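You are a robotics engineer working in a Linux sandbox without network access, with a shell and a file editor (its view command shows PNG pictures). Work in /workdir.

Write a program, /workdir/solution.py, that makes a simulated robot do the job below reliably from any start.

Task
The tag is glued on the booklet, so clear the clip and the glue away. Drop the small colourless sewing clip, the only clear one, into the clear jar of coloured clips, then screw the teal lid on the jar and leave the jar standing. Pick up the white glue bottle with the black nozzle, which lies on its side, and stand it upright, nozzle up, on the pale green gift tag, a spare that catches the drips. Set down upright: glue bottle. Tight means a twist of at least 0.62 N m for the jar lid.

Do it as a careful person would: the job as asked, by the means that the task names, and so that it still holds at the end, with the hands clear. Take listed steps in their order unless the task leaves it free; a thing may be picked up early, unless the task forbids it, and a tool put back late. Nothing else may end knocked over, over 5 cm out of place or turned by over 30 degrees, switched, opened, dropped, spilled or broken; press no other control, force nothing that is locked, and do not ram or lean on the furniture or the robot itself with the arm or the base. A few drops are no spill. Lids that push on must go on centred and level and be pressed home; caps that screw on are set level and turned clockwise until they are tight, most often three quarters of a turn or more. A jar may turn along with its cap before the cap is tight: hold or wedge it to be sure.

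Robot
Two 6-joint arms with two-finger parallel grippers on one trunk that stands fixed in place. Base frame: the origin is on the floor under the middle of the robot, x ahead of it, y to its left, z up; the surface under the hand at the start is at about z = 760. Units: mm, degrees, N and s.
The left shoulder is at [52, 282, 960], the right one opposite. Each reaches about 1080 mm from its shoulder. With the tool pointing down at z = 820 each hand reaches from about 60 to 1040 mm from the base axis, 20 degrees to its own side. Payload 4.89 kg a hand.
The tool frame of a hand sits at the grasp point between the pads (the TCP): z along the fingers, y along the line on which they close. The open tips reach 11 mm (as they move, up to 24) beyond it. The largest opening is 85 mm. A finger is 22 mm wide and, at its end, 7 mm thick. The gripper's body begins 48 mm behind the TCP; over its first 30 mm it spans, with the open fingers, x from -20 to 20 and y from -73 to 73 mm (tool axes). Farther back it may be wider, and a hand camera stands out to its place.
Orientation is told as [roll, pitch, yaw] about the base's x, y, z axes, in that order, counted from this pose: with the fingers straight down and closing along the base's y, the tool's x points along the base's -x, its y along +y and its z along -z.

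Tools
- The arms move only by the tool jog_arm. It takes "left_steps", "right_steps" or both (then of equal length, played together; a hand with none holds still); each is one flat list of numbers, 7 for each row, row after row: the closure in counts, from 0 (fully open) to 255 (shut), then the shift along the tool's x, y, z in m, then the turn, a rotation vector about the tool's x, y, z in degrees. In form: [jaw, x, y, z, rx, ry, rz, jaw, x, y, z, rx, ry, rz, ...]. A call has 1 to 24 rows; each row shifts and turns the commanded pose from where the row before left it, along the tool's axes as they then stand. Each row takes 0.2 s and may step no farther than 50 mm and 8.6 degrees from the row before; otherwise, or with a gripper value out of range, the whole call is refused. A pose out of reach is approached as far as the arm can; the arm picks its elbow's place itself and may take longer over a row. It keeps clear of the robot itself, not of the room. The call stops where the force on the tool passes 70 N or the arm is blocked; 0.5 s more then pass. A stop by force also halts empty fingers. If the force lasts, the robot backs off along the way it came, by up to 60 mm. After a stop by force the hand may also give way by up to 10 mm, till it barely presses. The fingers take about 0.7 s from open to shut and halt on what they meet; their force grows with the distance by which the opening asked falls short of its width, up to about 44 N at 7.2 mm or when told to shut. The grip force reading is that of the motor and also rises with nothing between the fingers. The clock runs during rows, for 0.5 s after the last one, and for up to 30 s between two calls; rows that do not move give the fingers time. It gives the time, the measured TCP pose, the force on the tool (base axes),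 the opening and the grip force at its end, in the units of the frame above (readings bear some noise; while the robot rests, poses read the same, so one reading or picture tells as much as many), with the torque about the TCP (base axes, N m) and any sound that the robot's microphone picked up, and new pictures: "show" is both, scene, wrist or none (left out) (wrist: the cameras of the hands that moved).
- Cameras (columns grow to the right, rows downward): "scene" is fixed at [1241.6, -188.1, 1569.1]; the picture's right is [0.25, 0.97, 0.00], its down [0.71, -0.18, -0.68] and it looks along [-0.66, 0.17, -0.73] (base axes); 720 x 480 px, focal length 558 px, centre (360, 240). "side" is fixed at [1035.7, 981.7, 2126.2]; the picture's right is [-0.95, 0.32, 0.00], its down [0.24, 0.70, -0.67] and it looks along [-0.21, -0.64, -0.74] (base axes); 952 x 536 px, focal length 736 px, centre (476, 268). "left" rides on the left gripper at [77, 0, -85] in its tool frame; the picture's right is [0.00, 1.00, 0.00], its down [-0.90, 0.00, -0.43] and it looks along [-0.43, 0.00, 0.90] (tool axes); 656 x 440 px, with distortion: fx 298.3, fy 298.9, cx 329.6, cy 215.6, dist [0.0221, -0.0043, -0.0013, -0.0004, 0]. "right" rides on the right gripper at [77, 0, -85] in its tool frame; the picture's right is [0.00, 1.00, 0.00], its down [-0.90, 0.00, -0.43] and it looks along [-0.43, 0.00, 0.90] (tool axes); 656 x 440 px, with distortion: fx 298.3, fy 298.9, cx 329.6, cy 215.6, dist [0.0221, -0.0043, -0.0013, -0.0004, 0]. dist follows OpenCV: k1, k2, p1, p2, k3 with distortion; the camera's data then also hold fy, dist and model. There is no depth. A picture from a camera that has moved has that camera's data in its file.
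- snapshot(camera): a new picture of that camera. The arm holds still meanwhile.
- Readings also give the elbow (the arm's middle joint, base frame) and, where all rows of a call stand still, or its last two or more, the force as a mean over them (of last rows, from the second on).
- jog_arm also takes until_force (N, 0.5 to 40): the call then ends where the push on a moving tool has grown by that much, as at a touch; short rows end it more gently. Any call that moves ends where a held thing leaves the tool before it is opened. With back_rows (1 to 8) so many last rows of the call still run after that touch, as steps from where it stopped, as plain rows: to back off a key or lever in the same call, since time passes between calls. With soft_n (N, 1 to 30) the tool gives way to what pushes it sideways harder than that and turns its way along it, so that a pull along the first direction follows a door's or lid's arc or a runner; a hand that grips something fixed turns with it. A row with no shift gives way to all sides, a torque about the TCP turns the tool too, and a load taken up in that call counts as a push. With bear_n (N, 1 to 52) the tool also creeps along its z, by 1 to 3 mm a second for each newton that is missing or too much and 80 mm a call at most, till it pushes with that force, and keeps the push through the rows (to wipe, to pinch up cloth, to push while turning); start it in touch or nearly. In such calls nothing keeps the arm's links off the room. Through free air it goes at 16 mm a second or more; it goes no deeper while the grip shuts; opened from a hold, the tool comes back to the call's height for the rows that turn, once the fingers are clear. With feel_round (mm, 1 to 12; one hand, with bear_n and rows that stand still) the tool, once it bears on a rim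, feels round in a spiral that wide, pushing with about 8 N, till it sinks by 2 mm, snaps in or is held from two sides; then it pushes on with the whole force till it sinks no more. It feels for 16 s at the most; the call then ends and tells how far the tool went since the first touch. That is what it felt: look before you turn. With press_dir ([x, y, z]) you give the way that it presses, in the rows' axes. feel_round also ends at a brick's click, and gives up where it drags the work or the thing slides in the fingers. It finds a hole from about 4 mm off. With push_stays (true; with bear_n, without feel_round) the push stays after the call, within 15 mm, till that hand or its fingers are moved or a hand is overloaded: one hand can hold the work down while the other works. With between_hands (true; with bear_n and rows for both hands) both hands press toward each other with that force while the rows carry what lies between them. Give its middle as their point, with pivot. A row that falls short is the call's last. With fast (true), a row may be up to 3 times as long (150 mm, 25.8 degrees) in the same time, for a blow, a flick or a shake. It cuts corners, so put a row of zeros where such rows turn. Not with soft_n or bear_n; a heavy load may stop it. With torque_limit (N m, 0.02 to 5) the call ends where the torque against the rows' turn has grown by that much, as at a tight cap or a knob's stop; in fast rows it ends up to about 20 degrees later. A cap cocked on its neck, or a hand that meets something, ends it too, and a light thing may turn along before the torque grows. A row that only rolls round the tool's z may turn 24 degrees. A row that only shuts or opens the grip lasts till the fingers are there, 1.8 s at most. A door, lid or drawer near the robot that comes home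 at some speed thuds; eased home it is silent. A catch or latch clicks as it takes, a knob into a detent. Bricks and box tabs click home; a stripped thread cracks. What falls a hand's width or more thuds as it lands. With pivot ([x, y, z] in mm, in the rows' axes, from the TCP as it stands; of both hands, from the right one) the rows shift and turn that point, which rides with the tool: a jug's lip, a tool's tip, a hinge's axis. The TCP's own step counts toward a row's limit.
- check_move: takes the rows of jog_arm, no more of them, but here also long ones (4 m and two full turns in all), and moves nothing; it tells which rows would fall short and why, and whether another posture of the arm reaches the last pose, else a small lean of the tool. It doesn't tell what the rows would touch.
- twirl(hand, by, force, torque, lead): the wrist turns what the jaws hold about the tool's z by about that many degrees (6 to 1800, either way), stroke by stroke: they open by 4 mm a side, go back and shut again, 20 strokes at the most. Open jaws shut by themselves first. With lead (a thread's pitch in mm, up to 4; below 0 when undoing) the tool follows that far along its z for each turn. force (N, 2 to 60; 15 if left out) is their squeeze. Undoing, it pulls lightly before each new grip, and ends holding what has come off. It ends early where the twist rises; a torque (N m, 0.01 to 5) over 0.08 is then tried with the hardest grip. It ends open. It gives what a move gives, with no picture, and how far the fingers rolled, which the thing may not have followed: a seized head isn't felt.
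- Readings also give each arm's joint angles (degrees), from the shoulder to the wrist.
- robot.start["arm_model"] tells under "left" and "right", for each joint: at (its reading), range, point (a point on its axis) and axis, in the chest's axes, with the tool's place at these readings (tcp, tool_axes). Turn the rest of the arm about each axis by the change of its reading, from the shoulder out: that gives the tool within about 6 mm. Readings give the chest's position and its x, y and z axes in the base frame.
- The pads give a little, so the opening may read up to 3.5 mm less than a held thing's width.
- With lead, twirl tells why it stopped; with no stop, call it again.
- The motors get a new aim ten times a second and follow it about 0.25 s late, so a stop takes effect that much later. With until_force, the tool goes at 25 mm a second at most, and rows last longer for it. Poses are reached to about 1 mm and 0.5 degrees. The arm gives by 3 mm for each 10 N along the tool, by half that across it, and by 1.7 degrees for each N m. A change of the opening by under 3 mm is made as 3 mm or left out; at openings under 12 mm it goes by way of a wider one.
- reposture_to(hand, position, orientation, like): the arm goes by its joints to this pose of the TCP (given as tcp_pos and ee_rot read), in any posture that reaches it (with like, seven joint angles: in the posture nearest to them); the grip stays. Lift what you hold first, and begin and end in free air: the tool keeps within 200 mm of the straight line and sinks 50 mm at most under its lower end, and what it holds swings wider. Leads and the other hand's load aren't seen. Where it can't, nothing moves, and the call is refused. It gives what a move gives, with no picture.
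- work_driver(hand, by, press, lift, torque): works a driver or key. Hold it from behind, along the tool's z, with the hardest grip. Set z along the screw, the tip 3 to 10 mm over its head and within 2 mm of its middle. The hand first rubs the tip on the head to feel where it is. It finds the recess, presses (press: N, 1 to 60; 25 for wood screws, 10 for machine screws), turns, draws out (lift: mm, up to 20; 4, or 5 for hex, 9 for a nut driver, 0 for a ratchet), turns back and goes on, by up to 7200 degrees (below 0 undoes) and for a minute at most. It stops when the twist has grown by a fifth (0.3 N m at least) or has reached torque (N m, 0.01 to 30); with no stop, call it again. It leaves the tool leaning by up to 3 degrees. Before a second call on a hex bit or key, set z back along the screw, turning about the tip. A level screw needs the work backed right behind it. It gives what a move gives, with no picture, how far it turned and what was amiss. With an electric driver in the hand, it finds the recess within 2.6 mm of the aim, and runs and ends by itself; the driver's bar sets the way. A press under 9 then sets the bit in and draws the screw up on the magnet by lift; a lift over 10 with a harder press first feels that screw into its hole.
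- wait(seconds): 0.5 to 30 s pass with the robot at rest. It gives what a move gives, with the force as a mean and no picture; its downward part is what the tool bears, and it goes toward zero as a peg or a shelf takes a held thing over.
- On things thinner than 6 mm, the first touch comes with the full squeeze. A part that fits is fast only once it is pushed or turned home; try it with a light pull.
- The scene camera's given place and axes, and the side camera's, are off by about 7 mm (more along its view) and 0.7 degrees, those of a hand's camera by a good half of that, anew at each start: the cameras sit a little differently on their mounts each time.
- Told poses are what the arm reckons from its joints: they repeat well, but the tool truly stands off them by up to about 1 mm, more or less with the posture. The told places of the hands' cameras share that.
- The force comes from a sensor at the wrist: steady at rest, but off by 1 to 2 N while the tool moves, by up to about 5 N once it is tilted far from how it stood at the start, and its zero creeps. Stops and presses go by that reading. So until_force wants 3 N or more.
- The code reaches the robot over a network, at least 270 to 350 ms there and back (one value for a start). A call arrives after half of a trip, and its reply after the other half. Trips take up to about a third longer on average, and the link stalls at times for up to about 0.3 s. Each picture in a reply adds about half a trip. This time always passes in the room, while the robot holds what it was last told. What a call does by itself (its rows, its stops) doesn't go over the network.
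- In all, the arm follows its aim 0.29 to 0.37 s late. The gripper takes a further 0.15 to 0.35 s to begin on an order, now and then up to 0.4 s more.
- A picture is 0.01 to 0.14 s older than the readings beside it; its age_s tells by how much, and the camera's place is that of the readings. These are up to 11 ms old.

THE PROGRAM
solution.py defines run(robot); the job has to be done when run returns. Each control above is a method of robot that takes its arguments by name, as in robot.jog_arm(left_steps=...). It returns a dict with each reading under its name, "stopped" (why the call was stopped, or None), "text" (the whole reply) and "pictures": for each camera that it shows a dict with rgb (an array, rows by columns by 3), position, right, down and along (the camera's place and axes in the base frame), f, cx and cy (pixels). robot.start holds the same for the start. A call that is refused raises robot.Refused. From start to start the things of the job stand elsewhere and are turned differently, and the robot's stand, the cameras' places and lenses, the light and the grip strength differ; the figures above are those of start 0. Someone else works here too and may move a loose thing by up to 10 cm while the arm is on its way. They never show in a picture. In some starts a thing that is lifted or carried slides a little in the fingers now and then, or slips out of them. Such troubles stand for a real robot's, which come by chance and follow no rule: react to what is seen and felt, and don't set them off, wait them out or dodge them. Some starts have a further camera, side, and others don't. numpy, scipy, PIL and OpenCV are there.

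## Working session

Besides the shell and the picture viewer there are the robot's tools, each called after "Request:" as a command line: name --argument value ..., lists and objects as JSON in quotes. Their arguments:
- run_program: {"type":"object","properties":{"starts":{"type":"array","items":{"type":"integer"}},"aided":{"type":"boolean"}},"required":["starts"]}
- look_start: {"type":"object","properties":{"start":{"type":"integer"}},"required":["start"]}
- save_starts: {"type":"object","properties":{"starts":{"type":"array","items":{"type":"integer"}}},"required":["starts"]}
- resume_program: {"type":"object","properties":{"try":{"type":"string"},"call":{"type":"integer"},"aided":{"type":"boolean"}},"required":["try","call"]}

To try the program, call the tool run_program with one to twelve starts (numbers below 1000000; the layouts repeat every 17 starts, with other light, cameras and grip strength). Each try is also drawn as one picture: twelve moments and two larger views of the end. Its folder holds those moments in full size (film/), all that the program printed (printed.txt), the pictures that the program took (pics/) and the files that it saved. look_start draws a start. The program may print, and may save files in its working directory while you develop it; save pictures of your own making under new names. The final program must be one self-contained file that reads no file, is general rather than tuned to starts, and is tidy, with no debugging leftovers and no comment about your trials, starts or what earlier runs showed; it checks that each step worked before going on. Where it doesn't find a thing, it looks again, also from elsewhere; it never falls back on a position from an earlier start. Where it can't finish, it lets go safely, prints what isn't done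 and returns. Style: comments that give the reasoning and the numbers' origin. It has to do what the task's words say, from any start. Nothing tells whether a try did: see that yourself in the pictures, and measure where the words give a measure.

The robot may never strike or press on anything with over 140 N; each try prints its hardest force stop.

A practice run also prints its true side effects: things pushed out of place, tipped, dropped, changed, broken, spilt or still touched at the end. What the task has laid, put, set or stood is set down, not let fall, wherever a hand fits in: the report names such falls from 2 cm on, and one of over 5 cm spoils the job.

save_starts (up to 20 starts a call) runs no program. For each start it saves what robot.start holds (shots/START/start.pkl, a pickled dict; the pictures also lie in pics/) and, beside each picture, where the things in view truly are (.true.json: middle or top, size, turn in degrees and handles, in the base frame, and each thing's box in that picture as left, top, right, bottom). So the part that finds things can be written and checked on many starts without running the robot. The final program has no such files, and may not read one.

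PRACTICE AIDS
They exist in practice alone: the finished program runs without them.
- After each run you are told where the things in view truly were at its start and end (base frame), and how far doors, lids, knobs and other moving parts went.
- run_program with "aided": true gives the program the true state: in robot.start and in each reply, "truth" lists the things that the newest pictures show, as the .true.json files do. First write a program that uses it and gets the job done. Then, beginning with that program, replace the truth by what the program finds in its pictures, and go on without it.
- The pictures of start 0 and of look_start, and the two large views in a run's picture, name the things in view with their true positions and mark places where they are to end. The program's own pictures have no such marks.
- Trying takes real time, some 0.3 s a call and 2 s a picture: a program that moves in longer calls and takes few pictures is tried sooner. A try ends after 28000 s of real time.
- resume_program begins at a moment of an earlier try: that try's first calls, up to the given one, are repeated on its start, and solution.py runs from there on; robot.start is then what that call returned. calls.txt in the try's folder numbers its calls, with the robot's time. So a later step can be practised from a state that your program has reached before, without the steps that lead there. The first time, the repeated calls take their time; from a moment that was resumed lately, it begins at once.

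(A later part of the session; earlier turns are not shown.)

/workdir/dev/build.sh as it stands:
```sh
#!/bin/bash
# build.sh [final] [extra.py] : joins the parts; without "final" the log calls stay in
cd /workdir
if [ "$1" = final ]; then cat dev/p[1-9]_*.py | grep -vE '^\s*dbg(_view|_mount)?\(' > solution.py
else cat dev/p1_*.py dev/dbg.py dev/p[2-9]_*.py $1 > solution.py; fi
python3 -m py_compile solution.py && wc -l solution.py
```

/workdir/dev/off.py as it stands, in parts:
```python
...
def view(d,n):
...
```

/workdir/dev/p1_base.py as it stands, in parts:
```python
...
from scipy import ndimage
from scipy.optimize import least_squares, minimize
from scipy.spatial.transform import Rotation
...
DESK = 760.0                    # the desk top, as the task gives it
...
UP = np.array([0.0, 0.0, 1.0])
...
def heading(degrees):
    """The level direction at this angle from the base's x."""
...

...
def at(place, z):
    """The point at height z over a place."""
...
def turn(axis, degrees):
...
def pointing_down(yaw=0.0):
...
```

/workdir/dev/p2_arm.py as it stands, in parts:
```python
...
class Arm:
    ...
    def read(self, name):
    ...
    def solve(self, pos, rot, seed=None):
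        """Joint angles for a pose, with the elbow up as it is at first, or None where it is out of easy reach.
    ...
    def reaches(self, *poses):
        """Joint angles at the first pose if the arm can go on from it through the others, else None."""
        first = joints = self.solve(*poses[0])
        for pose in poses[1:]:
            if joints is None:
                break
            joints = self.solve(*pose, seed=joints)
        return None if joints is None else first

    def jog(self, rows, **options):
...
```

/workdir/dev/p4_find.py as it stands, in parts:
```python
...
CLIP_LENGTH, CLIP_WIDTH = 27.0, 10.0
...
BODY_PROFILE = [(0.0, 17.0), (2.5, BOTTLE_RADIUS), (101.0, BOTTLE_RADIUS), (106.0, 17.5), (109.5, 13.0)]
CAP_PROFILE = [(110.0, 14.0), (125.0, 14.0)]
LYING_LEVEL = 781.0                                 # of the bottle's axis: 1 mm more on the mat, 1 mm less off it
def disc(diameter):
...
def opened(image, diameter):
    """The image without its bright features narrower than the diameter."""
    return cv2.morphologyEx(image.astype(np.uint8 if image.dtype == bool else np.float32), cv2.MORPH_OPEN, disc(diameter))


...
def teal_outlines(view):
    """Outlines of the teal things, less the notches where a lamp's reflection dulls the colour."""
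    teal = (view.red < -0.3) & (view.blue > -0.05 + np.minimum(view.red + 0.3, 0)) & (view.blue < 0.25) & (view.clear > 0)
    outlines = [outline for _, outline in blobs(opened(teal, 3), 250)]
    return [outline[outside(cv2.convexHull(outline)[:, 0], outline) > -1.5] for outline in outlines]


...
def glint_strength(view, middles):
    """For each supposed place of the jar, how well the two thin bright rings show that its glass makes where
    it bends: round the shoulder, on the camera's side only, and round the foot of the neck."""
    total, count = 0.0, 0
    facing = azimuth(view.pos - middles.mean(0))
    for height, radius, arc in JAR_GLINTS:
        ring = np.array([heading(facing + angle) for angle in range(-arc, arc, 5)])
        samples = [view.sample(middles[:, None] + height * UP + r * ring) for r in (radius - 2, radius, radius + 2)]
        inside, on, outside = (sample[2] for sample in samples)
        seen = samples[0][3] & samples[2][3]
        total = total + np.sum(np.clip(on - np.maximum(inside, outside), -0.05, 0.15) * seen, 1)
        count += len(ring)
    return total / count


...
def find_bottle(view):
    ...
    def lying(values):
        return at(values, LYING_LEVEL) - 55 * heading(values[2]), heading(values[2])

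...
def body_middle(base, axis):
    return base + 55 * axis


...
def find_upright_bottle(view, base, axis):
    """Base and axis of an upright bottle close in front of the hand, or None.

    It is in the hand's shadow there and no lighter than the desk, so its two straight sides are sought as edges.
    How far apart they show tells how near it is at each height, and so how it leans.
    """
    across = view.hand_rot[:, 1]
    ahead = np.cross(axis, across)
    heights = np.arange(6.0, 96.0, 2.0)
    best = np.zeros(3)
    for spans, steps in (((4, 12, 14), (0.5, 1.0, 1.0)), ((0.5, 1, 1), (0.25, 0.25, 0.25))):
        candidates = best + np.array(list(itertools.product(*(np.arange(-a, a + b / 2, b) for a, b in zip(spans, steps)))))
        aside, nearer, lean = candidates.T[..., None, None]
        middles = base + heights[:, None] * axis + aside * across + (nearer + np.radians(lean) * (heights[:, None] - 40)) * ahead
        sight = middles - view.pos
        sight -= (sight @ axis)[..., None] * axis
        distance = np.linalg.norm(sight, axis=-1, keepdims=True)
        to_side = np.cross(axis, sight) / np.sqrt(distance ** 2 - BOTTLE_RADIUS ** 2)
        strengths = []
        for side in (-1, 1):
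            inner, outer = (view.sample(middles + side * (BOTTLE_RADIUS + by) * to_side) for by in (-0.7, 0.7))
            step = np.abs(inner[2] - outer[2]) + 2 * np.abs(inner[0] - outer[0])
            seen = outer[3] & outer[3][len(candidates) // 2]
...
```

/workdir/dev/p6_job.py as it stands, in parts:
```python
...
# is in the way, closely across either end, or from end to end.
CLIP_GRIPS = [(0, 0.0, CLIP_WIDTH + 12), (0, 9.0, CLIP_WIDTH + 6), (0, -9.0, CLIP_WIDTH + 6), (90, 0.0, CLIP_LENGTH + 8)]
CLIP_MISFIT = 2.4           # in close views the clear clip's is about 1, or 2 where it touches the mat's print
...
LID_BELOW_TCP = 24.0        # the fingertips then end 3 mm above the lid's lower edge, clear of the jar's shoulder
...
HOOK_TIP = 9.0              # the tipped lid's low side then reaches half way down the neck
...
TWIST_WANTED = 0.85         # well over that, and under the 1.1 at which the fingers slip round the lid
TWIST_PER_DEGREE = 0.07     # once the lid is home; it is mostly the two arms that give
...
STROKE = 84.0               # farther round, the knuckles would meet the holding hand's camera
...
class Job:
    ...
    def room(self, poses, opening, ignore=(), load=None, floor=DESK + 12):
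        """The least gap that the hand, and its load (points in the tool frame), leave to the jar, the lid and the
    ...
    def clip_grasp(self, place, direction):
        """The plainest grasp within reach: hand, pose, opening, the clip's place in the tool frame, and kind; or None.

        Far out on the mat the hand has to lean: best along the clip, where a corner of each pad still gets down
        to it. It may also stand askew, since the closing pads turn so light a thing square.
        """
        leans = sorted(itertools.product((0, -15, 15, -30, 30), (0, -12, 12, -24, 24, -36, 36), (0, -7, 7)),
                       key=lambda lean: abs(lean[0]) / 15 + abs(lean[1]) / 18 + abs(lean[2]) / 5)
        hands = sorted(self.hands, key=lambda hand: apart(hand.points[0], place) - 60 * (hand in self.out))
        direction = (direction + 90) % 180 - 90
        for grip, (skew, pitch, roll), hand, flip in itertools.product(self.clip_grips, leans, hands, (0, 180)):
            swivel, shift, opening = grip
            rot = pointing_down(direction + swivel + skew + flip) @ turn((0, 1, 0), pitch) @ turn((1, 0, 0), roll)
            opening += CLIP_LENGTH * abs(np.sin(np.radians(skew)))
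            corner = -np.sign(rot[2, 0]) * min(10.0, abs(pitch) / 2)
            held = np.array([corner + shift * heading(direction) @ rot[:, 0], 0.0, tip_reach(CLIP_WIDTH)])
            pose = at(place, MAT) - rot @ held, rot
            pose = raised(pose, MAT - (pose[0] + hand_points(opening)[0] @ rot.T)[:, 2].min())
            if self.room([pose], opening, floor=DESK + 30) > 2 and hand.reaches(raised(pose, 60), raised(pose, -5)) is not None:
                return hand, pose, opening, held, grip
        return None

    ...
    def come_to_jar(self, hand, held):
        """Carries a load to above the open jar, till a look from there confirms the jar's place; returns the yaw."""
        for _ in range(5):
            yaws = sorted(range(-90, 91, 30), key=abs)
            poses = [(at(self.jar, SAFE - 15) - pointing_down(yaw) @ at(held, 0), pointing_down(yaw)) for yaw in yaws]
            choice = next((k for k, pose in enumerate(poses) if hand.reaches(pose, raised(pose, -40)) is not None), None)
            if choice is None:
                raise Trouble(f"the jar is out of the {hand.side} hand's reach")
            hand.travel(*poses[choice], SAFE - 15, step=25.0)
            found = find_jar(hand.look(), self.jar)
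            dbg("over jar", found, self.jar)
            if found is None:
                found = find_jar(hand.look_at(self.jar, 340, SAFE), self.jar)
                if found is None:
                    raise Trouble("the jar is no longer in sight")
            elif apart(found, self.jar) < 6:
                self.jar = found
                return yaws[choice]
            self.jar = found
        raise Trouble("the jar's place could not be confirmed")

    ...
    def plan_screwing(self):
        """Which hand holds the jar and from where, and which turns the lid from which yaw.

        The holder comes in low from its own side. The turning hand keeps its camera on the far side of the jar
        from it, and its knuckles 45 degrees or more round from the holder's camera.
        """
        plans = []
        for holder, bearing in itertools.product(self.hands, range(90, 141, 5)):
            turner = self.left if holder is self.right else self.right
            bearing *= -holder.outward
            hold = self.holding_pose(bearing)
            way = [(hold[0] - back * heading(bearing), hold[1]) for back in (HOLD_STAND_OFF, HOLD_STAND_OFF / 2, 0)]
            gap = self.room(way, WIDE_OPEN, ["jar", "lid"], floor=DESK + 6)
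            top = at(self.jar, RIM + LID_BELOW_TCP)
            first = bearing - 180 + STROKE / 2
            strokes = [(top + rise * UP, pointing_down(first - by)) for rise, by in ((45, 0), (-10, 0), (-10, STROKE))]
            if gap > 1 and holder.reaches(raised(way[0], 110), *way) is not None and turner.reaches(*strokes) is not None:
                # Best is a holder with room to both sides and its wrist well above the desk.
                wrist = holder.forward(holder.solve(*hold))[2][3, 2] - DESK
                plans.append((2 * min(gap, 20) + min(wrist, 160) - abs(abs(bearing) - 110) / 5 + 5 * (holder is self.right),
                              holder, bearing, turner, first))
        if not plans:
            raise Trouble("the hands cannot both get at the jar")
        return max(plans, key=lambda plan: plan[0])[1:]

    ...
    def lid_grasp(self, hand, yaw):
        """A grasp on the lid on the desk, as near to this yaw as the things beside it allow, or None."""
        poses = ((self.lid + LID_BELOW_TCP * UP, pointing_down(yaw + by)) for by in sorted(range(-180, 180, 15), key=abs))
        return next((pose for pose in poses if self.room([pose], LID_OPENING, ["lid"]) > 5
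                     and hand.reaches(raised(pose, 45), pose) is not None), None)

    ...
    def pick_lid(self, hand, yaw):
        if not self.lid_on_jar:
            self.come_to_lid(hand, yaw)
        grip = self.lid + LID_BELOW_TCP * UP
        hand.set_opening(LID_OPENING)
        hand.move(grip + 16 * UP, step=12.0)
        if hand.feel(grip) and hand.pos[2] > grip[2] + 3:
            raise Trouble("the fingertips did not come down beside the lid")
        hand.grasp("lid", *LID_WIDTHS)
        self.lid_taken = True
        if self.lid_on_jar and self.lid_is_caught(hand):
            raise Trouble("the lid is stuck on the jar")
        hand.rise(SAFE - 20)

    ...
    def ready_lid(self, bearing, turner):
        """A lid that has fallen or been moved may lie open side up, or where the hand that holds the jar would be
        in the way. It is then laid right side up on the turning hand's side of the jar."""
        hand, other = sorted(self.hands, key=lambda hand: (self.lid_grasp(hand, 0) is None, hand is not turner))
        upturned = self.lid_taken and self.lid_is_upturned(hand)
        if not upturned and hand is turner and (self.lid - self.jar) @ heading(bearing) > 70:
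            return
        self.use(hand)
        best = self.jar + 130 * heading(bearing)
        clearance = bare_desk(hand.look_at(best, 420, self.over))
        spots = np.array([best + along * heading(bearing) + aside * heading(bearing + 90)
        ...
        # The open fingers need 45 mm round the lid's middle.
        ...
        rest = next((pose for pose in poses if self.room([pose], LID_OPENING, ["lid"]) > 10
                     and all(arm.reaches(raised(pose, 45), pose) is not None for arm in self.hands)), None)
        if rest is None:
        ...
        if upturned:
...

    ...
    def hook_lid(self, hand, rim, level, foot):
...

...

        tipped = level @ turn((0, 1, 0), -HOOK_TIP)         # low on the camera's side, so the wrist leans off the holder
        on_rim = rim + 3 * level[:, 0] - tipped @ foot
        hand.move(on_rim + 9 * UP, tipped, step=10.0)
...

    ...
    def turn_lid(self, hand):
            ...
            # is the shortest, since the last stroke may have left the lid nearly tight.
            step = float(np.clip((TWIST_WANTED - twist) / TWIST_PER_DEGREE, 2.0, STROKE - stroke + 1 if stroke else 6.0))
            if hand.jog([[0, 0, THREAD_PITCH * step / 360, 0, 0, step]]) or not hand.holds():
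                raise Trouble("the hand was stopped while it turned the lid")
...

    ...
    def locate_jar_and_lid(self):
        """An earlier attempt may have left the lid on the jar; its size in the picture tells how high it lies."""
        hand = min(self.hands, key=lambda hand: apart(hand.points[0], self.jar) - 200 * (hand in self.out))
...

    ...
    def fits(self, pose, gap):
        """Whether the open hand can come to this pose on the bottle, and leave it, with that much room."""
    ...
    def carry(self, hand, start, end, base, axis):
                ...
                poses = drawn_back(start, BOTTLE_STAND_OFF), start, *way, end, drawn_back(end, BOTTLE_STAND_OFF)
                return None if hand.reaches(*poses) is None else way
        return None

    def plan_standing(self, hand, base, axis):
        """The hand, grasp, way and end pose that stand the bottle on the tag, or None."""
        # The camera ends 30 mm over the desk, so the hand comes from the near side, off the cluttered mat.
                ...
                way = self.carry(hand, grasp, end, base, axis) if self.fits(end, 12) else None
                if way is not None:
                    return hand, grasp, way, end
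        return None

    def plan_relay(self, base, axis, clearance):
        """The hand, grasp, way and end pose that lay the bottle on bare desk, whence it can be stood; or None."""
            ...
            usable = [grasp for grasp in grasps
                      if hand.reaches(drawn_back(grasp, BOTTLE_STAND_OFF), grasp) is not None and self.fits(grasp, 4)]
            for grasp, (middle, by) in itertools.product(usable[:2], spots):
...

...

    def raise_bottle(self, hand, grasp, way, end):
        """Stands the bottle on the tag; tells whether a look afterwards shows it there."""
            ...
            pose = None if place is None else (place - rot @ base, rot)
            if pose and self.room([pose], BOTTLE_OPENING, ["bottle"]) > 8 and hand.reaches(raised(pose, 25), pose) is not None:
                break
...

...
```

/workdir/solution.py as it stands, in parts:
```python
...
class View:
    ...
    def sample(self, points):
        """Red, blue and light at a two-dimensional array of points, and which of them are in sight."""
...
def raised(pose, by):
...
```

```bash
cd /workdir && python3 - <<'E'
import re
def sub(f,a,b,n=1):
    s=open(f).read(); assert s.count(a)==n,(f,a,s.count(a)); open(f,'w').write(s.replace(a,b))
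sub('dev/p1_base.py','import least_squares, minimize','import least_squares')
sub('dev/p2_arm.py','''        """Joint angles at the first pose if the arm can go on from it through the others, else None."""
        first = joints = self.solve(*poses[0])
        for pose in poses[1:]:
            if joints is None:
                break
            joints = self.solve(*pose, seed=joints)
        return None if joints is None else first
''','''        """Whether the arm can come to the first pose and go on from it through the others."""
        joints = None
        for pose in poses:
            joints = self.solve(*pose, seed=joints)
            if joints is None:
                return False
        return True
''')
f='dev/p6_job.py'
sub(f,'''            if self.room([pose], opening, floor=DESK + 30) > 2 and hand.reaches(raised(pose, 60), raised(pose, -5)) is not None:''',
'''            if self.room([pose], opening, floor=DESK + 30) > 2 and hand.reaches(raised(pose, 60), raised(pose, -5)):''')
sub(f,'if hand.reaches(pose, raised(pose, -40)) is not None), None)','if hand.reaches(pose, raised(pose, -40))), None)')
sub(f,'holder.reaches(raised(way[0], 110), *way) is not None and turner.reaches(*strokes) is not None:','holder.reaches(raised(way[0], 110), *way) and turner.reaches(*strokes):')
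sub(f,'''                plans.append((2 * min(gap, 20) + min(wrist, 160) - abs(abs(bearing) - 110) / 5 + 5 * (holder is self.right),
                              holder, bearing, turner, first))
''','''                merit = 2 * min(gap, 20) + min(wrist, 160) - abs(abs(bearing) - 110) / 5 + 5 * (holder is self.right)
                plans.append((merit, holder, bearing, turner, first))
''')
sub(f,'''        poses = ((self.lid + LID_BELOW_TCP * UP, pointing_down(yaw + by)) for by in sorted(range(-180, 180, 15), key=abs))
''','''        grip = self.lid + LID_BELOW_TCP * UP
        poses = ((grip, pointing_down(yaw + by)) for by in sorted(range(-180, 180, 15), key=abs))
''')
sub(f,'and hand.reaches(raised(pose, 45), pose) is not None), None)','and hand.reaches(raised(pose, 45), pose)), None)')
sub(f,'arm.reaches(raised(pose, 45), pose) is not None for','arm.reaches(raised(pose, 45), pose) for')
sub(f,'return None if hand.reaches(*poses) is None else way','return way if hand.reaches(*poses) else None')
sub(f,'grasp) is not None and self.fits(grasp, 4)]','grasp) and self.fits(grasp, 4)]')
sub(f,'hand.reaches(raised(pose, 25), pose) is not None:','hand.reaches(raised(pose, 25), pose):')
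sub(f,'''CLIP_GRIPS = [(0, 0.0, CLIP_WIDTH + 12), (0, 9.0, CLIP_WIDTH + 6), (0, -9.0, CLIP_WIDTH + 6), (90, 0.0, CLIP_LENGTH + 8)]''',
'''CLIP_GRIPS = [(0, 0, CLIP_WIDTH + 12), (0, 9, CLIP_WIDTH + 6), (0, -9, CLIP_WIDTH + 6), (90, 0, CLIP_LENGTH + 8)]''')
sub(f,'''        tipped = level @ turn((0, 1, 0), -HOOK_TIP)         # low on the camera's side, so the wrist leans off the holder
''','''        tipped = level @ turn((0, 1, 0), -HOOK_TIP)     # low on the camera's side, so the wrist leans off the holder
''')
sub(f,'''            step = float(np.clip((TWIST_WANTED - twist) / TWIST_PER_DEGREE, 2.0, STROKE - stroke + 1 if stroke else 6.0))
''','''            longest = STROKE - stroke + 1 if stroke else 6.0
            step = float(np.clip((TWIST_WANTED - twist) / TWIST_PER_DEGREE, 2.0, longest))
''')
sub(f,'''        """The hand, grasp, way and end pose that stand the bottle on the tag, or None."""''','''        """The hand, grasp and way that bring the bottle upright over the tag, or None."""''')
sub(f,'''                if way is not None:
                    return hand, grasp, way, end
        return None

    def plan_relay''','''                if way is not None:
                    return hand, grasp, way
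        return None

    def plan_relay''')
sub(f,'def raise_bottle(self, hand, grasp, way, end):','def raise_bottle(self, hand, grasp, way):')
sub(f,'"""An earlier attempt may have left the lid on the jar;','"""If this step was broken off, the lid may be on the jar;')
f='dev/p4_find.py'
sub(f,'''    return cv2.morphologyEx(image.astype(np.uint8 if image.dtype == bool else np.float32), cv2.MORPH_OPEN, disc(diameter))
''','''    kind = np.uint8 if image.dtype == bool else np.float32
    return cv2.morphologyEx(image.astype(kind), cv2.MORPH_OPEN, disc(diameter))
''')
sub(f,'''    teal = (view.red < -0.3) & (view.blue > -0.05 + np.minimum(view.red + 0.3, 0)) & (view.blue < 0.25) & (view.clear > 0)
''','''    teal = (view.red < -0.3) & (view.blue > view.red + 0.25) & (view.blue < 0.25) & (view.clear > 0)
''')
sub(f,'''        candidates = best + np.array(list(itertools.product(*(np.arange(-a, a + b / 2, b) for a, b in zip(spans, steps)))))
''','''        ranges = (np.arange(-span, span + step / 2, step) for span, step in zip(spans, steps))
        candidates = best + np.array(list(itertools.product(*ranges)))
''')
sub(f,'''        middles = base + heights[:, None] * axis + aside * across + (nearer + np.radians(lean) * (heights[:, None] - 40)) * ahead
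''','''        middles = base + heights * axis + aside * across + (nearer + np.radians(lean) * (heights - 40)) * ahead
''')
sub(f,"    heights = np.arange(6.0, 96.0, 2.0)\n","    heights = np.arange(6.0, 96.0, 2.0)[:, None]\n")
sub(f,'''        inside, on, outside = (sample[2] for sample in samples)''','''        within, on, beyond = (sample[2] for sample in samples)''')
sub(f,'np.maximum(inside, outside), -0.05','np.maximum(within, beyond), -0.05')
sub(f,'''        return at(values, LYING_LEVEL) - 55 * heading(values[2]), heading(values[2])''','''        return at(values, LYING_LEVEL) - BODY_MIDDLE * heading(values[2]), heading(values[2])''')
sub(f,'    return base + 55 * axis\n','    return base + BODY_MIDDLE * axis\n')
sub(f,'''CAP_PROFILE = [''','''BODY_MIDDLE = 55.0                                  # from the base
CAP_PROFILE = [''')
E
dev/build.sh final; awk 'length>120{print FNR": "$0}' solution.py; export OMP_NUM_THREADS=1; python3 dev/dry.py 0 24 | cut -c1-250; cp solution.py dev/final_ctx6a.py
```

```text
1678 solution.py
3 True ('jar', [790.0, 142.0], 0) 293 3 {'hand-bottle': (4, 'close_jar', 103), 'link-bottle': (10, 'close_jar', 199)} [] 
6 False ('bottle', [1018.0, -44.0], 104) 338 12 {} [] [' stand the glue bottle on the green tag.', ' there is no way to bring the bottle to the tag.']
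23 of 24 ok; cpu max 12
{'link-link': 81, 'link-hand': 28, 'link-desk': 12, 'hand-desk': 8, 'hand-jar': 2, 'hand-lid': 19, 'hand-bottle': 4, 'link-jar': 32, 'link-bottle': 10, 'link-lid': 86, 'joint step': -19}
```

```bash
cd /workdir && cmp solution.py dev/final_ctx6a.py && wc -l solution.py && python3 -c "import ast;ast.parse(open('solution.py').read())" && grep -n "dbg\|pickle\|open(" solution.py | head
```

```text
1678 solution.py
916:def in_the_open(place):
1083:        clips = [clip for clip in clips if clip[0] < misfit and in_the_open(clip[1])]
```

```bash
cd /workdir && sed -n 1,420p solution.py
```

```text
"""Drops the clear clip into the jar, screws the lid on, and stands the glue bottle on the green tag.

Everything is found with the two hand cameras, which are first calibrated on the cutting mat's print. Things may be
moved or may slip at any time, so each place is confirmed from close by just before it is used, and each grasp by the
fingers' opening. A step that goes wrong raises Trouble; the hands then set down what they hold, draw clear, and the
step begins again with a fresh look.

The bottle lies too far out to be stood in one go: it is laid on bare desk first and taken anew from there.
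"""
import contextlib
import itertools

import cv2
import numpy as np
from scipy import ndimage
from scipy.optimize import least_squares
from scipy.spatial.transform import Rotation

# Lengths are in mm, angles in degrees, forces in N, twists in N m; places are in the base frame.
DESK = 760.0                    # the desk top, as the task gives it
MAT = DESK + 2.0                # the cutting mat is 2 mm thick
UP = np.array([0.0, 0.0, 1.0])


class Trouble(Exception):
    """A step did not work; the message says what was seen or felt."""


def unit(v):
    return np.asarray(v, float) / np.linalg.norm(v)


def heading(degrees):
    """The level direction at this angle from the base's x."""
    return np.array([np.cos(np.radians(degrees)), np.sin(np.radians(degrees)), 0.0])


def azimuth(v):
    return float(np.degrees(np.arctan2(v[1], v[0])))


def at(place, z):
    """The point at height z over a place."""
    return np.array([place[0], place[1], z], float)


def apart(a, b):
    """Distance of two places as seen from above."""
    return float(np.hypot(a[0] - b[0], a[1] - b[1]))


def upright(axis):
    return axis[2] > 0.7


def turn(axis, degrees):
    return cv2.Rodrigues(np.radians(degrees) * np.asarray(axis, float))[0]


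def tool_axes(z, x):
    """Tool orientation with the fingers along z and the camera on the side of x."""
    z = unit(z)
    x = unit(x - z * np.dot(x, z))
    return np.column_stack([x, np.cross(z, x), z])


def pointing_down(yaw=0.0):
    return tool_axes(-UP, -heading(yaw))


def rotation_between(a, b):
    """Rotation vector in degrees, in the axes of a, that turns a into b."""
    return np.degrees(Rotation.from_matrix(a.T @ b).as_rotvec())


# ---------------------------------------------------------------------------------------------
# The arms

# The fingers swing on links, so the tips reach farther past the TCP as they close. Measured by
# touching the desk: closure in counts, the opening it gives, and the tips' reach.
CLOSURES = [255, 230, 200, 150, 100, 50, 0]
OPENINGS = [0.0, 8.7, 18.3, 35.1, 52.5, 68.4, 85.2]
TIP_REACH = [24.1, 24.6, 24.5, 23.3, 20.7, 17.0, 11.0]
WIDE_OPEN = OPENINGS[-1]
ROW_SHIFT, ROW_TURN, ROWS_PER_CALL = 45.0, 8.0, 24      # just within what jog_arm allows


def tip_reach(opening):
    return float(np.interp(opening, OPENINGS, TIP_REACH))


class Arm:
    """One arm: its readings, its kinematic model and its moves."""

    def __init__(self, robot, readings, side):
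        self.robot, self.readings, self.side = robot, readings, side
        self.outward = 1.0 if side == "left" else -1.0
        self.closure = 0
        model = robot.start["arm_model"][side]
        chest_axes = np.array(robot.start["chest axes"], float).T
        chest = np.array(robot.start["chest position"], float)
        self.used = [i for i, axis in enumerate(model["axis"]) if np.linalg.norm(axis) > 0.5]
        self.home = np.array(model["at"], float)[self.used]
        self.limits = np.array(model["range"], float)[self.used]
        self.points = np.array(model["point"], float)[self.used] @ chest_axes.T + chest
        self.axes = [unit(chest_axes @ model["axis"][i]) for i in self.used]
        self.home_pos = chest_axes @ model["tcp"] + chest
        self.home_rot = Rotation.from_matrix(chest_axes @ np.array(model["tool_axes"]).T).as_matrix()

    def read(self, name):
        return np.array(self.readings[f"{self.side}_{name}"], float)

    @property
    def pos(self):
        return self.read("tcp_pos")

    @property
    def rot(self):
        return Rotation.from_euler("xyz", self.read("ee_rot"), degrees=True).as_matrix() @ pointing_down()

    @property
    def joints(self):
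        return self.read("joint angles")[self.used]

    @property
    def opening(self):
        return float(self.read("opening"))

    def forward(self, joints):
        """Tool position and orientation, and each joint's point and axis, at these angles."""
        rot, shift, points, axes = np.eye(3), np.zeros(3), [], []
        for point, axis, angle in zip(self.points, self.axes, joints - self.home):
            points.append(rot @ point + shift)
            axes.append(rot @ axis)
            step = turn(axis, angle)
            shift = shift + rot @ (point - step @ point)
            rot = rot @ step
        return rot @ self.home_pos + shift, rot @ self.home_rot, np.array(points), np.array(axes)

    def solve(self, pos, rot, seed=None):
        """Joint angles for a pose, with the elbow up as it is at first, or None where it is out of easy reach.

        With a seed the hand's roll is followed on from there; without, it may go either way round.
        """
        joints = np.array(self.home if seed is None else seed, float)
        if seed is None:
            joints[5] += rotation_between(self.home_rot, tool_axes(-UP, rot[:, 0] - rot[:, 2] * rot[2, 0]))[2] \
                * np.sign(self.axes[5] @ self.home_rot[:, 2])
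        for _ in range(40):
            p, r, points, axes = self.forward(joints)
            error = np.r_[pos - p, 300 * Rotation.from_matrix(rot @ r.T).as_rotvec()]    # 300 mm a radian
            if np.linalg.norm(error) < 0.2:
                break
            jacobian = np.vstack([np.cross(axes, p - points).T, 300 * axes.T])
            step = np.linalg.solve(jacobian.T @ jacobian + 25 * np.eye(6), jacobian.T @ error)
            joints += np.degrees(step) * min(1.0, 0.3 / np.abs(step).max())
            joints[:5] = np.clip(joints[:5], self.limits[:5, 0], self.limits[:5, 1])
        else:
            return None
        if seed is None:
            joints[5] = (joints[5] + 180) % 360 - 180
        # Stay off the stops, the stretched elbow and the straight wrist, where small moves swing the arm.
        within = np.all(joints > self.limits[:, 0] + 4) and np.all(joints < self.limits[:, 1] - 4)
        easy = joints[2] > 16 and 14 < joints[4] < 166
        # The wrist's housings are 60 mm in radius and must pass over things 30 mm high.
        return joints if within and easy and points[3:5, 2].min() > DESK + 100 else None

    def reaches(self, *poses):
        """Whether the arm can come to the first pose and go on from it through the others."""
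        joints = None
        for pose in poses:
            joints = self.solve(*pose, seed=joints)
            if joints is None:
                return False
        return True

    def jog(self, rows, **options):
        """Plays rows of [shift in mm, turn in degrees]; returns why it stopped early, or None."""
        for i in range(0, len(rows), ROWS_PER_CALL):
            flat = []
            for row in rows[i:i + ROWS_PER_CALL]:
                flat += [self.closure, *(float(v) / 1000 for v in row[:3]), *(float(v) for v in row[3:])]
            try:
                self.readings.update(self.robot.jog_arm(**{f"{self.side}_steps": flat}, **options))
            except self.robot.Refused as refusal:
                raise Trouble(f"a move of the {self.side} arm was refused ({refusal})") from refusal
            if self.readings["stopped"]:
                return self.readings["stopped"]
        return None

    def rows_through(self, poses, step):
        """Rows from the present pose through these poses, straight from each to the next."""
        rows, pos, rot = [], self.pos, self.rot
        for next_pos, next_rot in poses:
            shift, spin = next_pos - pos, rotation_between(rot, next_rot)
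            count = int(max(1, np.ceil(np.linalg.norm(shift) / step), np.ceil(np.linalg.norm(spin) / ROW_TURN)))
            for _ in range(count):
                rows.append([*(rot.T @ shift / count), *(spin / count)])
                rot = rot @ turn(spin / count, 1.0)
            pos = next_pos
        return rows

    def follow(self, poses, step):
        # Rows count from the commanded pose, which may be a degree off the measured one; after a long way that leaves
        # some mm to make up. But first the arm gets time to arrive, or the correction would overshoot.
        for way, allowed in ((poses, 4.0), ([], 4.0), (poses[-1:], 4.0), ([], 6.0)):
            stopped = self.jog(self.rows_through(way, step) or [[0] * 6] * 2)
            if stopped:
                raise Trouble(f"the {self.side} arm was {stopped}")
            if np.linalg.norm(self.pos - poses[-1][0]) < allowed:
                return
        raise Trouble(f"the {self.side} arm fell short of {np.round(poses[-1][0])}")

    def move(self, pos, rot=None, step=25.0):
        """A straight move; step is its speed in mm a row."""
        self.follow([(np.asarray(pos, float), self.rot if rot is None else rot)], step)

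    def feel(self, pos, rot=None, force=4.0, step=3.0):
        """A slow straight move that ends at a touch; tells whether it touched."""
        pose = (np.asarray(pos, float), self.rot if rot is None else rot)
        return self.jog(self.rows_through([pose], step), until_force=force) is not None

    def swing(self, pos, rot, step=ROW_SHIFT):
        """A move through free air. The TCP goes straight; the tool turns as it would with the joints
        moving evenly, which takes it round the way that the joints' ranges allow."""
        goal = self.solve(pos, rot)
        if goal is None:
            raise Trouble(f"the {self.side} arm cannot reach {np.round(pos)}")
        start, start_pos = self.joints, self.pos
        count = int(max(1, np.ceil(np.abs(goal - start).max() / 7), np.ceil(np.linalg.norm(pos - start_pos) / step)))
        poses = []
        for part in np.arange(1, count) / count:
            joints = start + (goal - start) * part
            turned = self.forward(joints)[1]
            poses.append((self.drawn_in(start_pos + (pos - start_pos) * part, turned, joints), turned))
        self.follow(poses + [(np.asarray(pos, float), rot)], ROW_SHIFT)

    def drawn_in(self, pos, rot, seed=None):
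        """The position itself, or one a little nearer the shoulder where the arm is too short for it."""
        inwards = heading(azimuth(self.points[0] - pos))
        points = (pos + by * inwards for by in range(0, 160, 10))
        return next((point for point in points if self.solve(point, rot, seed) is not None), pos)

    def rise(self, over, step=25.0):
        if self.pos[2] < over - 3:
            self.move(self.drawn_in(at(self.pos, over), self.rot, self.joints), step=step)

    def travel(self, pos, rot, over, step=ROW_SHIFT):
        """Up to the height `over`, across, and down to the pose."""
        self.rise(over, step)
        if pos[2] < over:
            self.swing(self.drawn_in(at(pos, over), rot), rot, step)
            self.move(pos, rot, step=min(step, 25.0))
        else:
            self.swing(pos, rot, step)

    def set_opening(self, opening):
        self.closure = int(round(np.interp(opening, OPENINGS, CLOSURES)))
        self.jog([[0] * 6])

    def park(self, over):
        """To the arm's own side, and so high that the other arm can reach across underneath."""
        self.travel(np.array([440.0, 480.0 * self.outward, DESK + 400]), pointing_down(), over)


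# ---------------------------------------------------------------------------------------------
# Pictures

class View:
    """A hand camera's picture and the pose that it was taken from."""

    def __init__(self, picture, hand_pos, hand_rot, opening, mount):
        # Ratios of the colours don't change with the exposure, which swings widely from view to view.
        logs = np.log(cv2.GaussianBlur(np.asarray(picture["rgb"], np.float32), (0, 0), 0.7) + 4)
        self.red, self.blue = logs[..., 0] - logs[..., 1], logs[..., 2] - logs[..., 1]
        self.light = np.ascontiguousarray(logs[..., 1])
        self.lens = np.array([[picture["f"], 0, picture["cx"]],
                              [0, picture.get("fy", picture["f"]), picture["cy"]], [0, 0, 1]], float)
        self.distortion = np.array(picture.get("dist", [0] * 5), float)
        self.hand_pos, self.hand_rot = hand_pos, hand_rot
        self.mount_at(mount)
        self.clear = np.ones(self.light.shape, np.uint8)
        self.hide_hand(opening)

    def mount_at(self, mount):
        """The mount is the camera's place and its rotation vector, both in the tool frame."""
        self.pos = self.hand_pos + self.hand_rot @ mount[:3]
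        self.rot = self.hand_rot @ turn(mount[3:], 1.0)

    def balance(self, desk_tint):
        """Counts colours from the desk's, which takes out the cast of the light and the camera."""
        self.red -= desk_tint[0]
        self.blue -= desk_tint[1]

    def pixels(self, points):
        """Column and row of each point; far outside the picture for points that the lens doesn't take in."""
        local = (np.asarray(points, float) - self.pos) @ self.rot
        depth = np.maximum(local[..., 2], 1.0)
        x, y = np.clip(local[..., 0] / depth, -1.8, 1.8), np.clip(local[..., 1] / depth, -1.8, 1.8)
        k1, k2, p1, p2, k3 = self.distortion
        r2 = x * x + y * y
        radial = 1 + r2 * (k1 + r2 * (k2 + r2 * k3))
        x, y = (x * radial + 2 * p1 * x * y + p2 * (r2 + 2 * x * x),
                y * radial + p1 * (r2 + 2 * y * y) + 2 * p2 * x * y)
        return np.stack([x, y], -1) * self.lens.diagonal()[:2] + self.lens[:2, 2]

    def on_level(self, pixels, z):
        """Where the rays through these pixels meet the level z."""
        flat = cv2.undistortPoints(np.asarray(pixels, float).reshape(-1, 1, 2), self.lens, self.distortion)[:, 0]
        rays = np.column_stack([flat, np.ones(len(flat))]) @ self.rot.T
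        return self.pos + rays * ((z - self.pos[2]) / rays[:, 2:])

    def hide(self, points):
        """Takes what a convex body hides off the mask of clear pixels."""
        cv2.fillConvexPoly(self.clear, cv2.convexHull(self.pixels(points).astype(np.int32)), 0)

    def hide_hand(self, opening):
        """Masks the palm and each finger, from tip to knuckle."""
        inner, tip = opening / 2 - 3, tip_reach(opening) + 3
        parts = [[(x, y, -48) for x in (-24, 24) for y in (-75, 75)]]
        for side in (-1, 1):
            parts.append([(x, side * y, z) for x in (-14, 14) for y in (inner, inner + 14) for z in (tip, tip - 45)])
            parts.append([(x, side * y, z) for x in (-22, 22)
                          for y, z in ((inner - 4, tip - 40), (inner + 28, tip - 40), (80, -30), (80, -60), (5, -60))])
        for part in parts:
            self.hide(self.hand_pos + np.array(part) @ self.hand_rot.T)

    def sample(self, points):
        """Red, blue and light at a two-dimensional array of points, and which of them are in sight."""
        where = self.pixels(points).astype(np.float32)
        red, blue, light, clear = (cv2.remap(image, where, None, cv2.INTER_LINEAR)
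                                   for image in (self.red, self.blue, self.light, self.clear * 255))
        return red, blue, light, clear == 255


class Plan:
    """A square of a level as a view shows it, redrawn from straight above with `cell` mm to the pixel.

    Rows run along the base's x and columns along its y. What lies in that level has its true size.
    """

    def __init__(self, view, middle, half, z, cell=1.0):
        self.view, self.z, self.cell = view, z, cell
        self.corner = np.asarray(middle[:2], float) - half
        rows, columns = np.mgrid[:int(2 * half / cell) + 1, :int(2 * half / cell) + 1]
        self.points = self.place(np.stack([columns, rows], -1))
        self.red, self.blue, self.light, self.seen = view.sample(self.points)

    def place(self, pixels):
        flat = self.corner + self.cell * np.asarray(pixels, float)[..., ::-1]
        return np.concatenate([flat, np.full(flat.shape[:-1] + (1,), self.z)], -1)


def find_mount(views, told):
    """A camera's true mount, from views of the mat with the hand turned different ways.

    The told mount is off by some 4 mm, too much for a clip 10 mm wide or a lid with under 1 mm of play.
    With the true one all views put each mark of the mat's print in the same place.
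    """
    mount = told
    for search in (26, 5):      # mm: first twice the worst error, then only what is left of it
        for view in views:
            view.mount_at(mount)
        plans = [Plan(view, (880.0, 0.0), 260, MAT) for view in views]
        pairs = [(a.view, b.view, *common_marks(a, b, search)) for a, b in itertools.combinations(plans, 2)]
        pairs = [pair for pair in pairs if len(pair[2])]
        if len(pairs) < 2:
            raise Trouble("the views have too little in common to check the camera's mount")

        def misses(candidate):
            for view in views:
                view.mount_at(candidate)
            apart_by = [(a.on_level(in_a, MAT) - b.on_level(in_b, MAT))[:, :2].ravel() for a, b, in_a, in_b in pairs]
            return np.r_[np.concatenate(apart_by), (candidate - told) / [8, 8, 8, 0.8, 0.8, 0.8]]

        for tolerance in (4.0, 1.0, 0.3):       # marks on things that stand above the mat drop out
            mount = least_squares(misses, mount, loss="cauchy", f_scale=tolerance).x
    if np.sum(np.abs(misses(mount)) < 0.6) < 60:
        raise Trouble("the views do not agree on the camera's mount")
    return mount


def common_marks(a, b, search):
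    """Pixels, in the views of the two plans, of patches that both show; a patch counts only if it is unlike
    its surroundings, which rules out the bare grid."""
    half = 16
    grey_a, grey_b = (cv2.GaussianBlur(plan.light - 4.5, (0, 0), 0.8) for plan in (a, b))
    both = ndimage.minimum_filter(a.seen & b.seen, 2 * half + 9, mode="constant")
    edge = half + search
    both[:edge], both[-edge:], both[:, :edge], both[:, -edge:] = False, False, False, False
    corners = cv2.goodFeaturesToTrack(grey_a, 150, 0.01, 12, mask=both.astype(np.uint8), blockSize=11)
    in_a, in_b = [], []
    for x, y in [] if corners is None else corners[:, 0].astype(int):
        likeness = cv2.matchTemplate(grey_b[y - edge:y + edge + 1, x - edge:x + edge + 1],
                                     grey_a[y - half:y + half + 1, x - half:x + half + 1], cv2.TM_CCOEFF_NORMED)
        _, best, _, (i, j) = cv2.minMaxLoc(likeness)
        if best < 0.8 or not (0 < i < 2 * search and 0 < j < 2 * search):
            continue
        shift = [i - search + vertex(likeness[j, i - 1:i + 2]), j - search + vertex(likeness[j - 1:j + 2, i])]
        likeness[max(j - 4, 0):j + 5, max(i - 4, 0):i + 5] = 0
        if likeness.max() < best - 0.05:
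            in_a.append(a.view.pixels(a.place((x, y))))
            in_b.append(b.view.pixels(b.place(np.add((x, y), shift))))
    return in_a, in_b


def vertex(three):
    """Offset from the middle one of three values to the top of the parabola through them."""
    return float(0.5 * (three[0] - three[2]) / min(three[0] - 2 * three[1] + three[2], -1e-9))


# ---------------------------------------------------------------------------------------------
# The things
#
# Sizes and colours were measured in the hand cameras' pictures. `red` and `blue` are the logs of
# R/G and B/G, less the desk's: white is (-0.18, 0), the pale green tag (-0.24, -0.09), the teal lid
# (-0.9, 0.1), the clear clip (-0.11, 0), pink paper (0.09, 0.04), the yellow tag (-0.07, -0.29).
# `light` is the log of G; against the desk the mat is -0.5, the clip 0.5 and white 1.0.

WORK_MIDDLE, WORK_HALF = (800.0, 0.0), 480.0        # the part of the desk that the hands can reach
```

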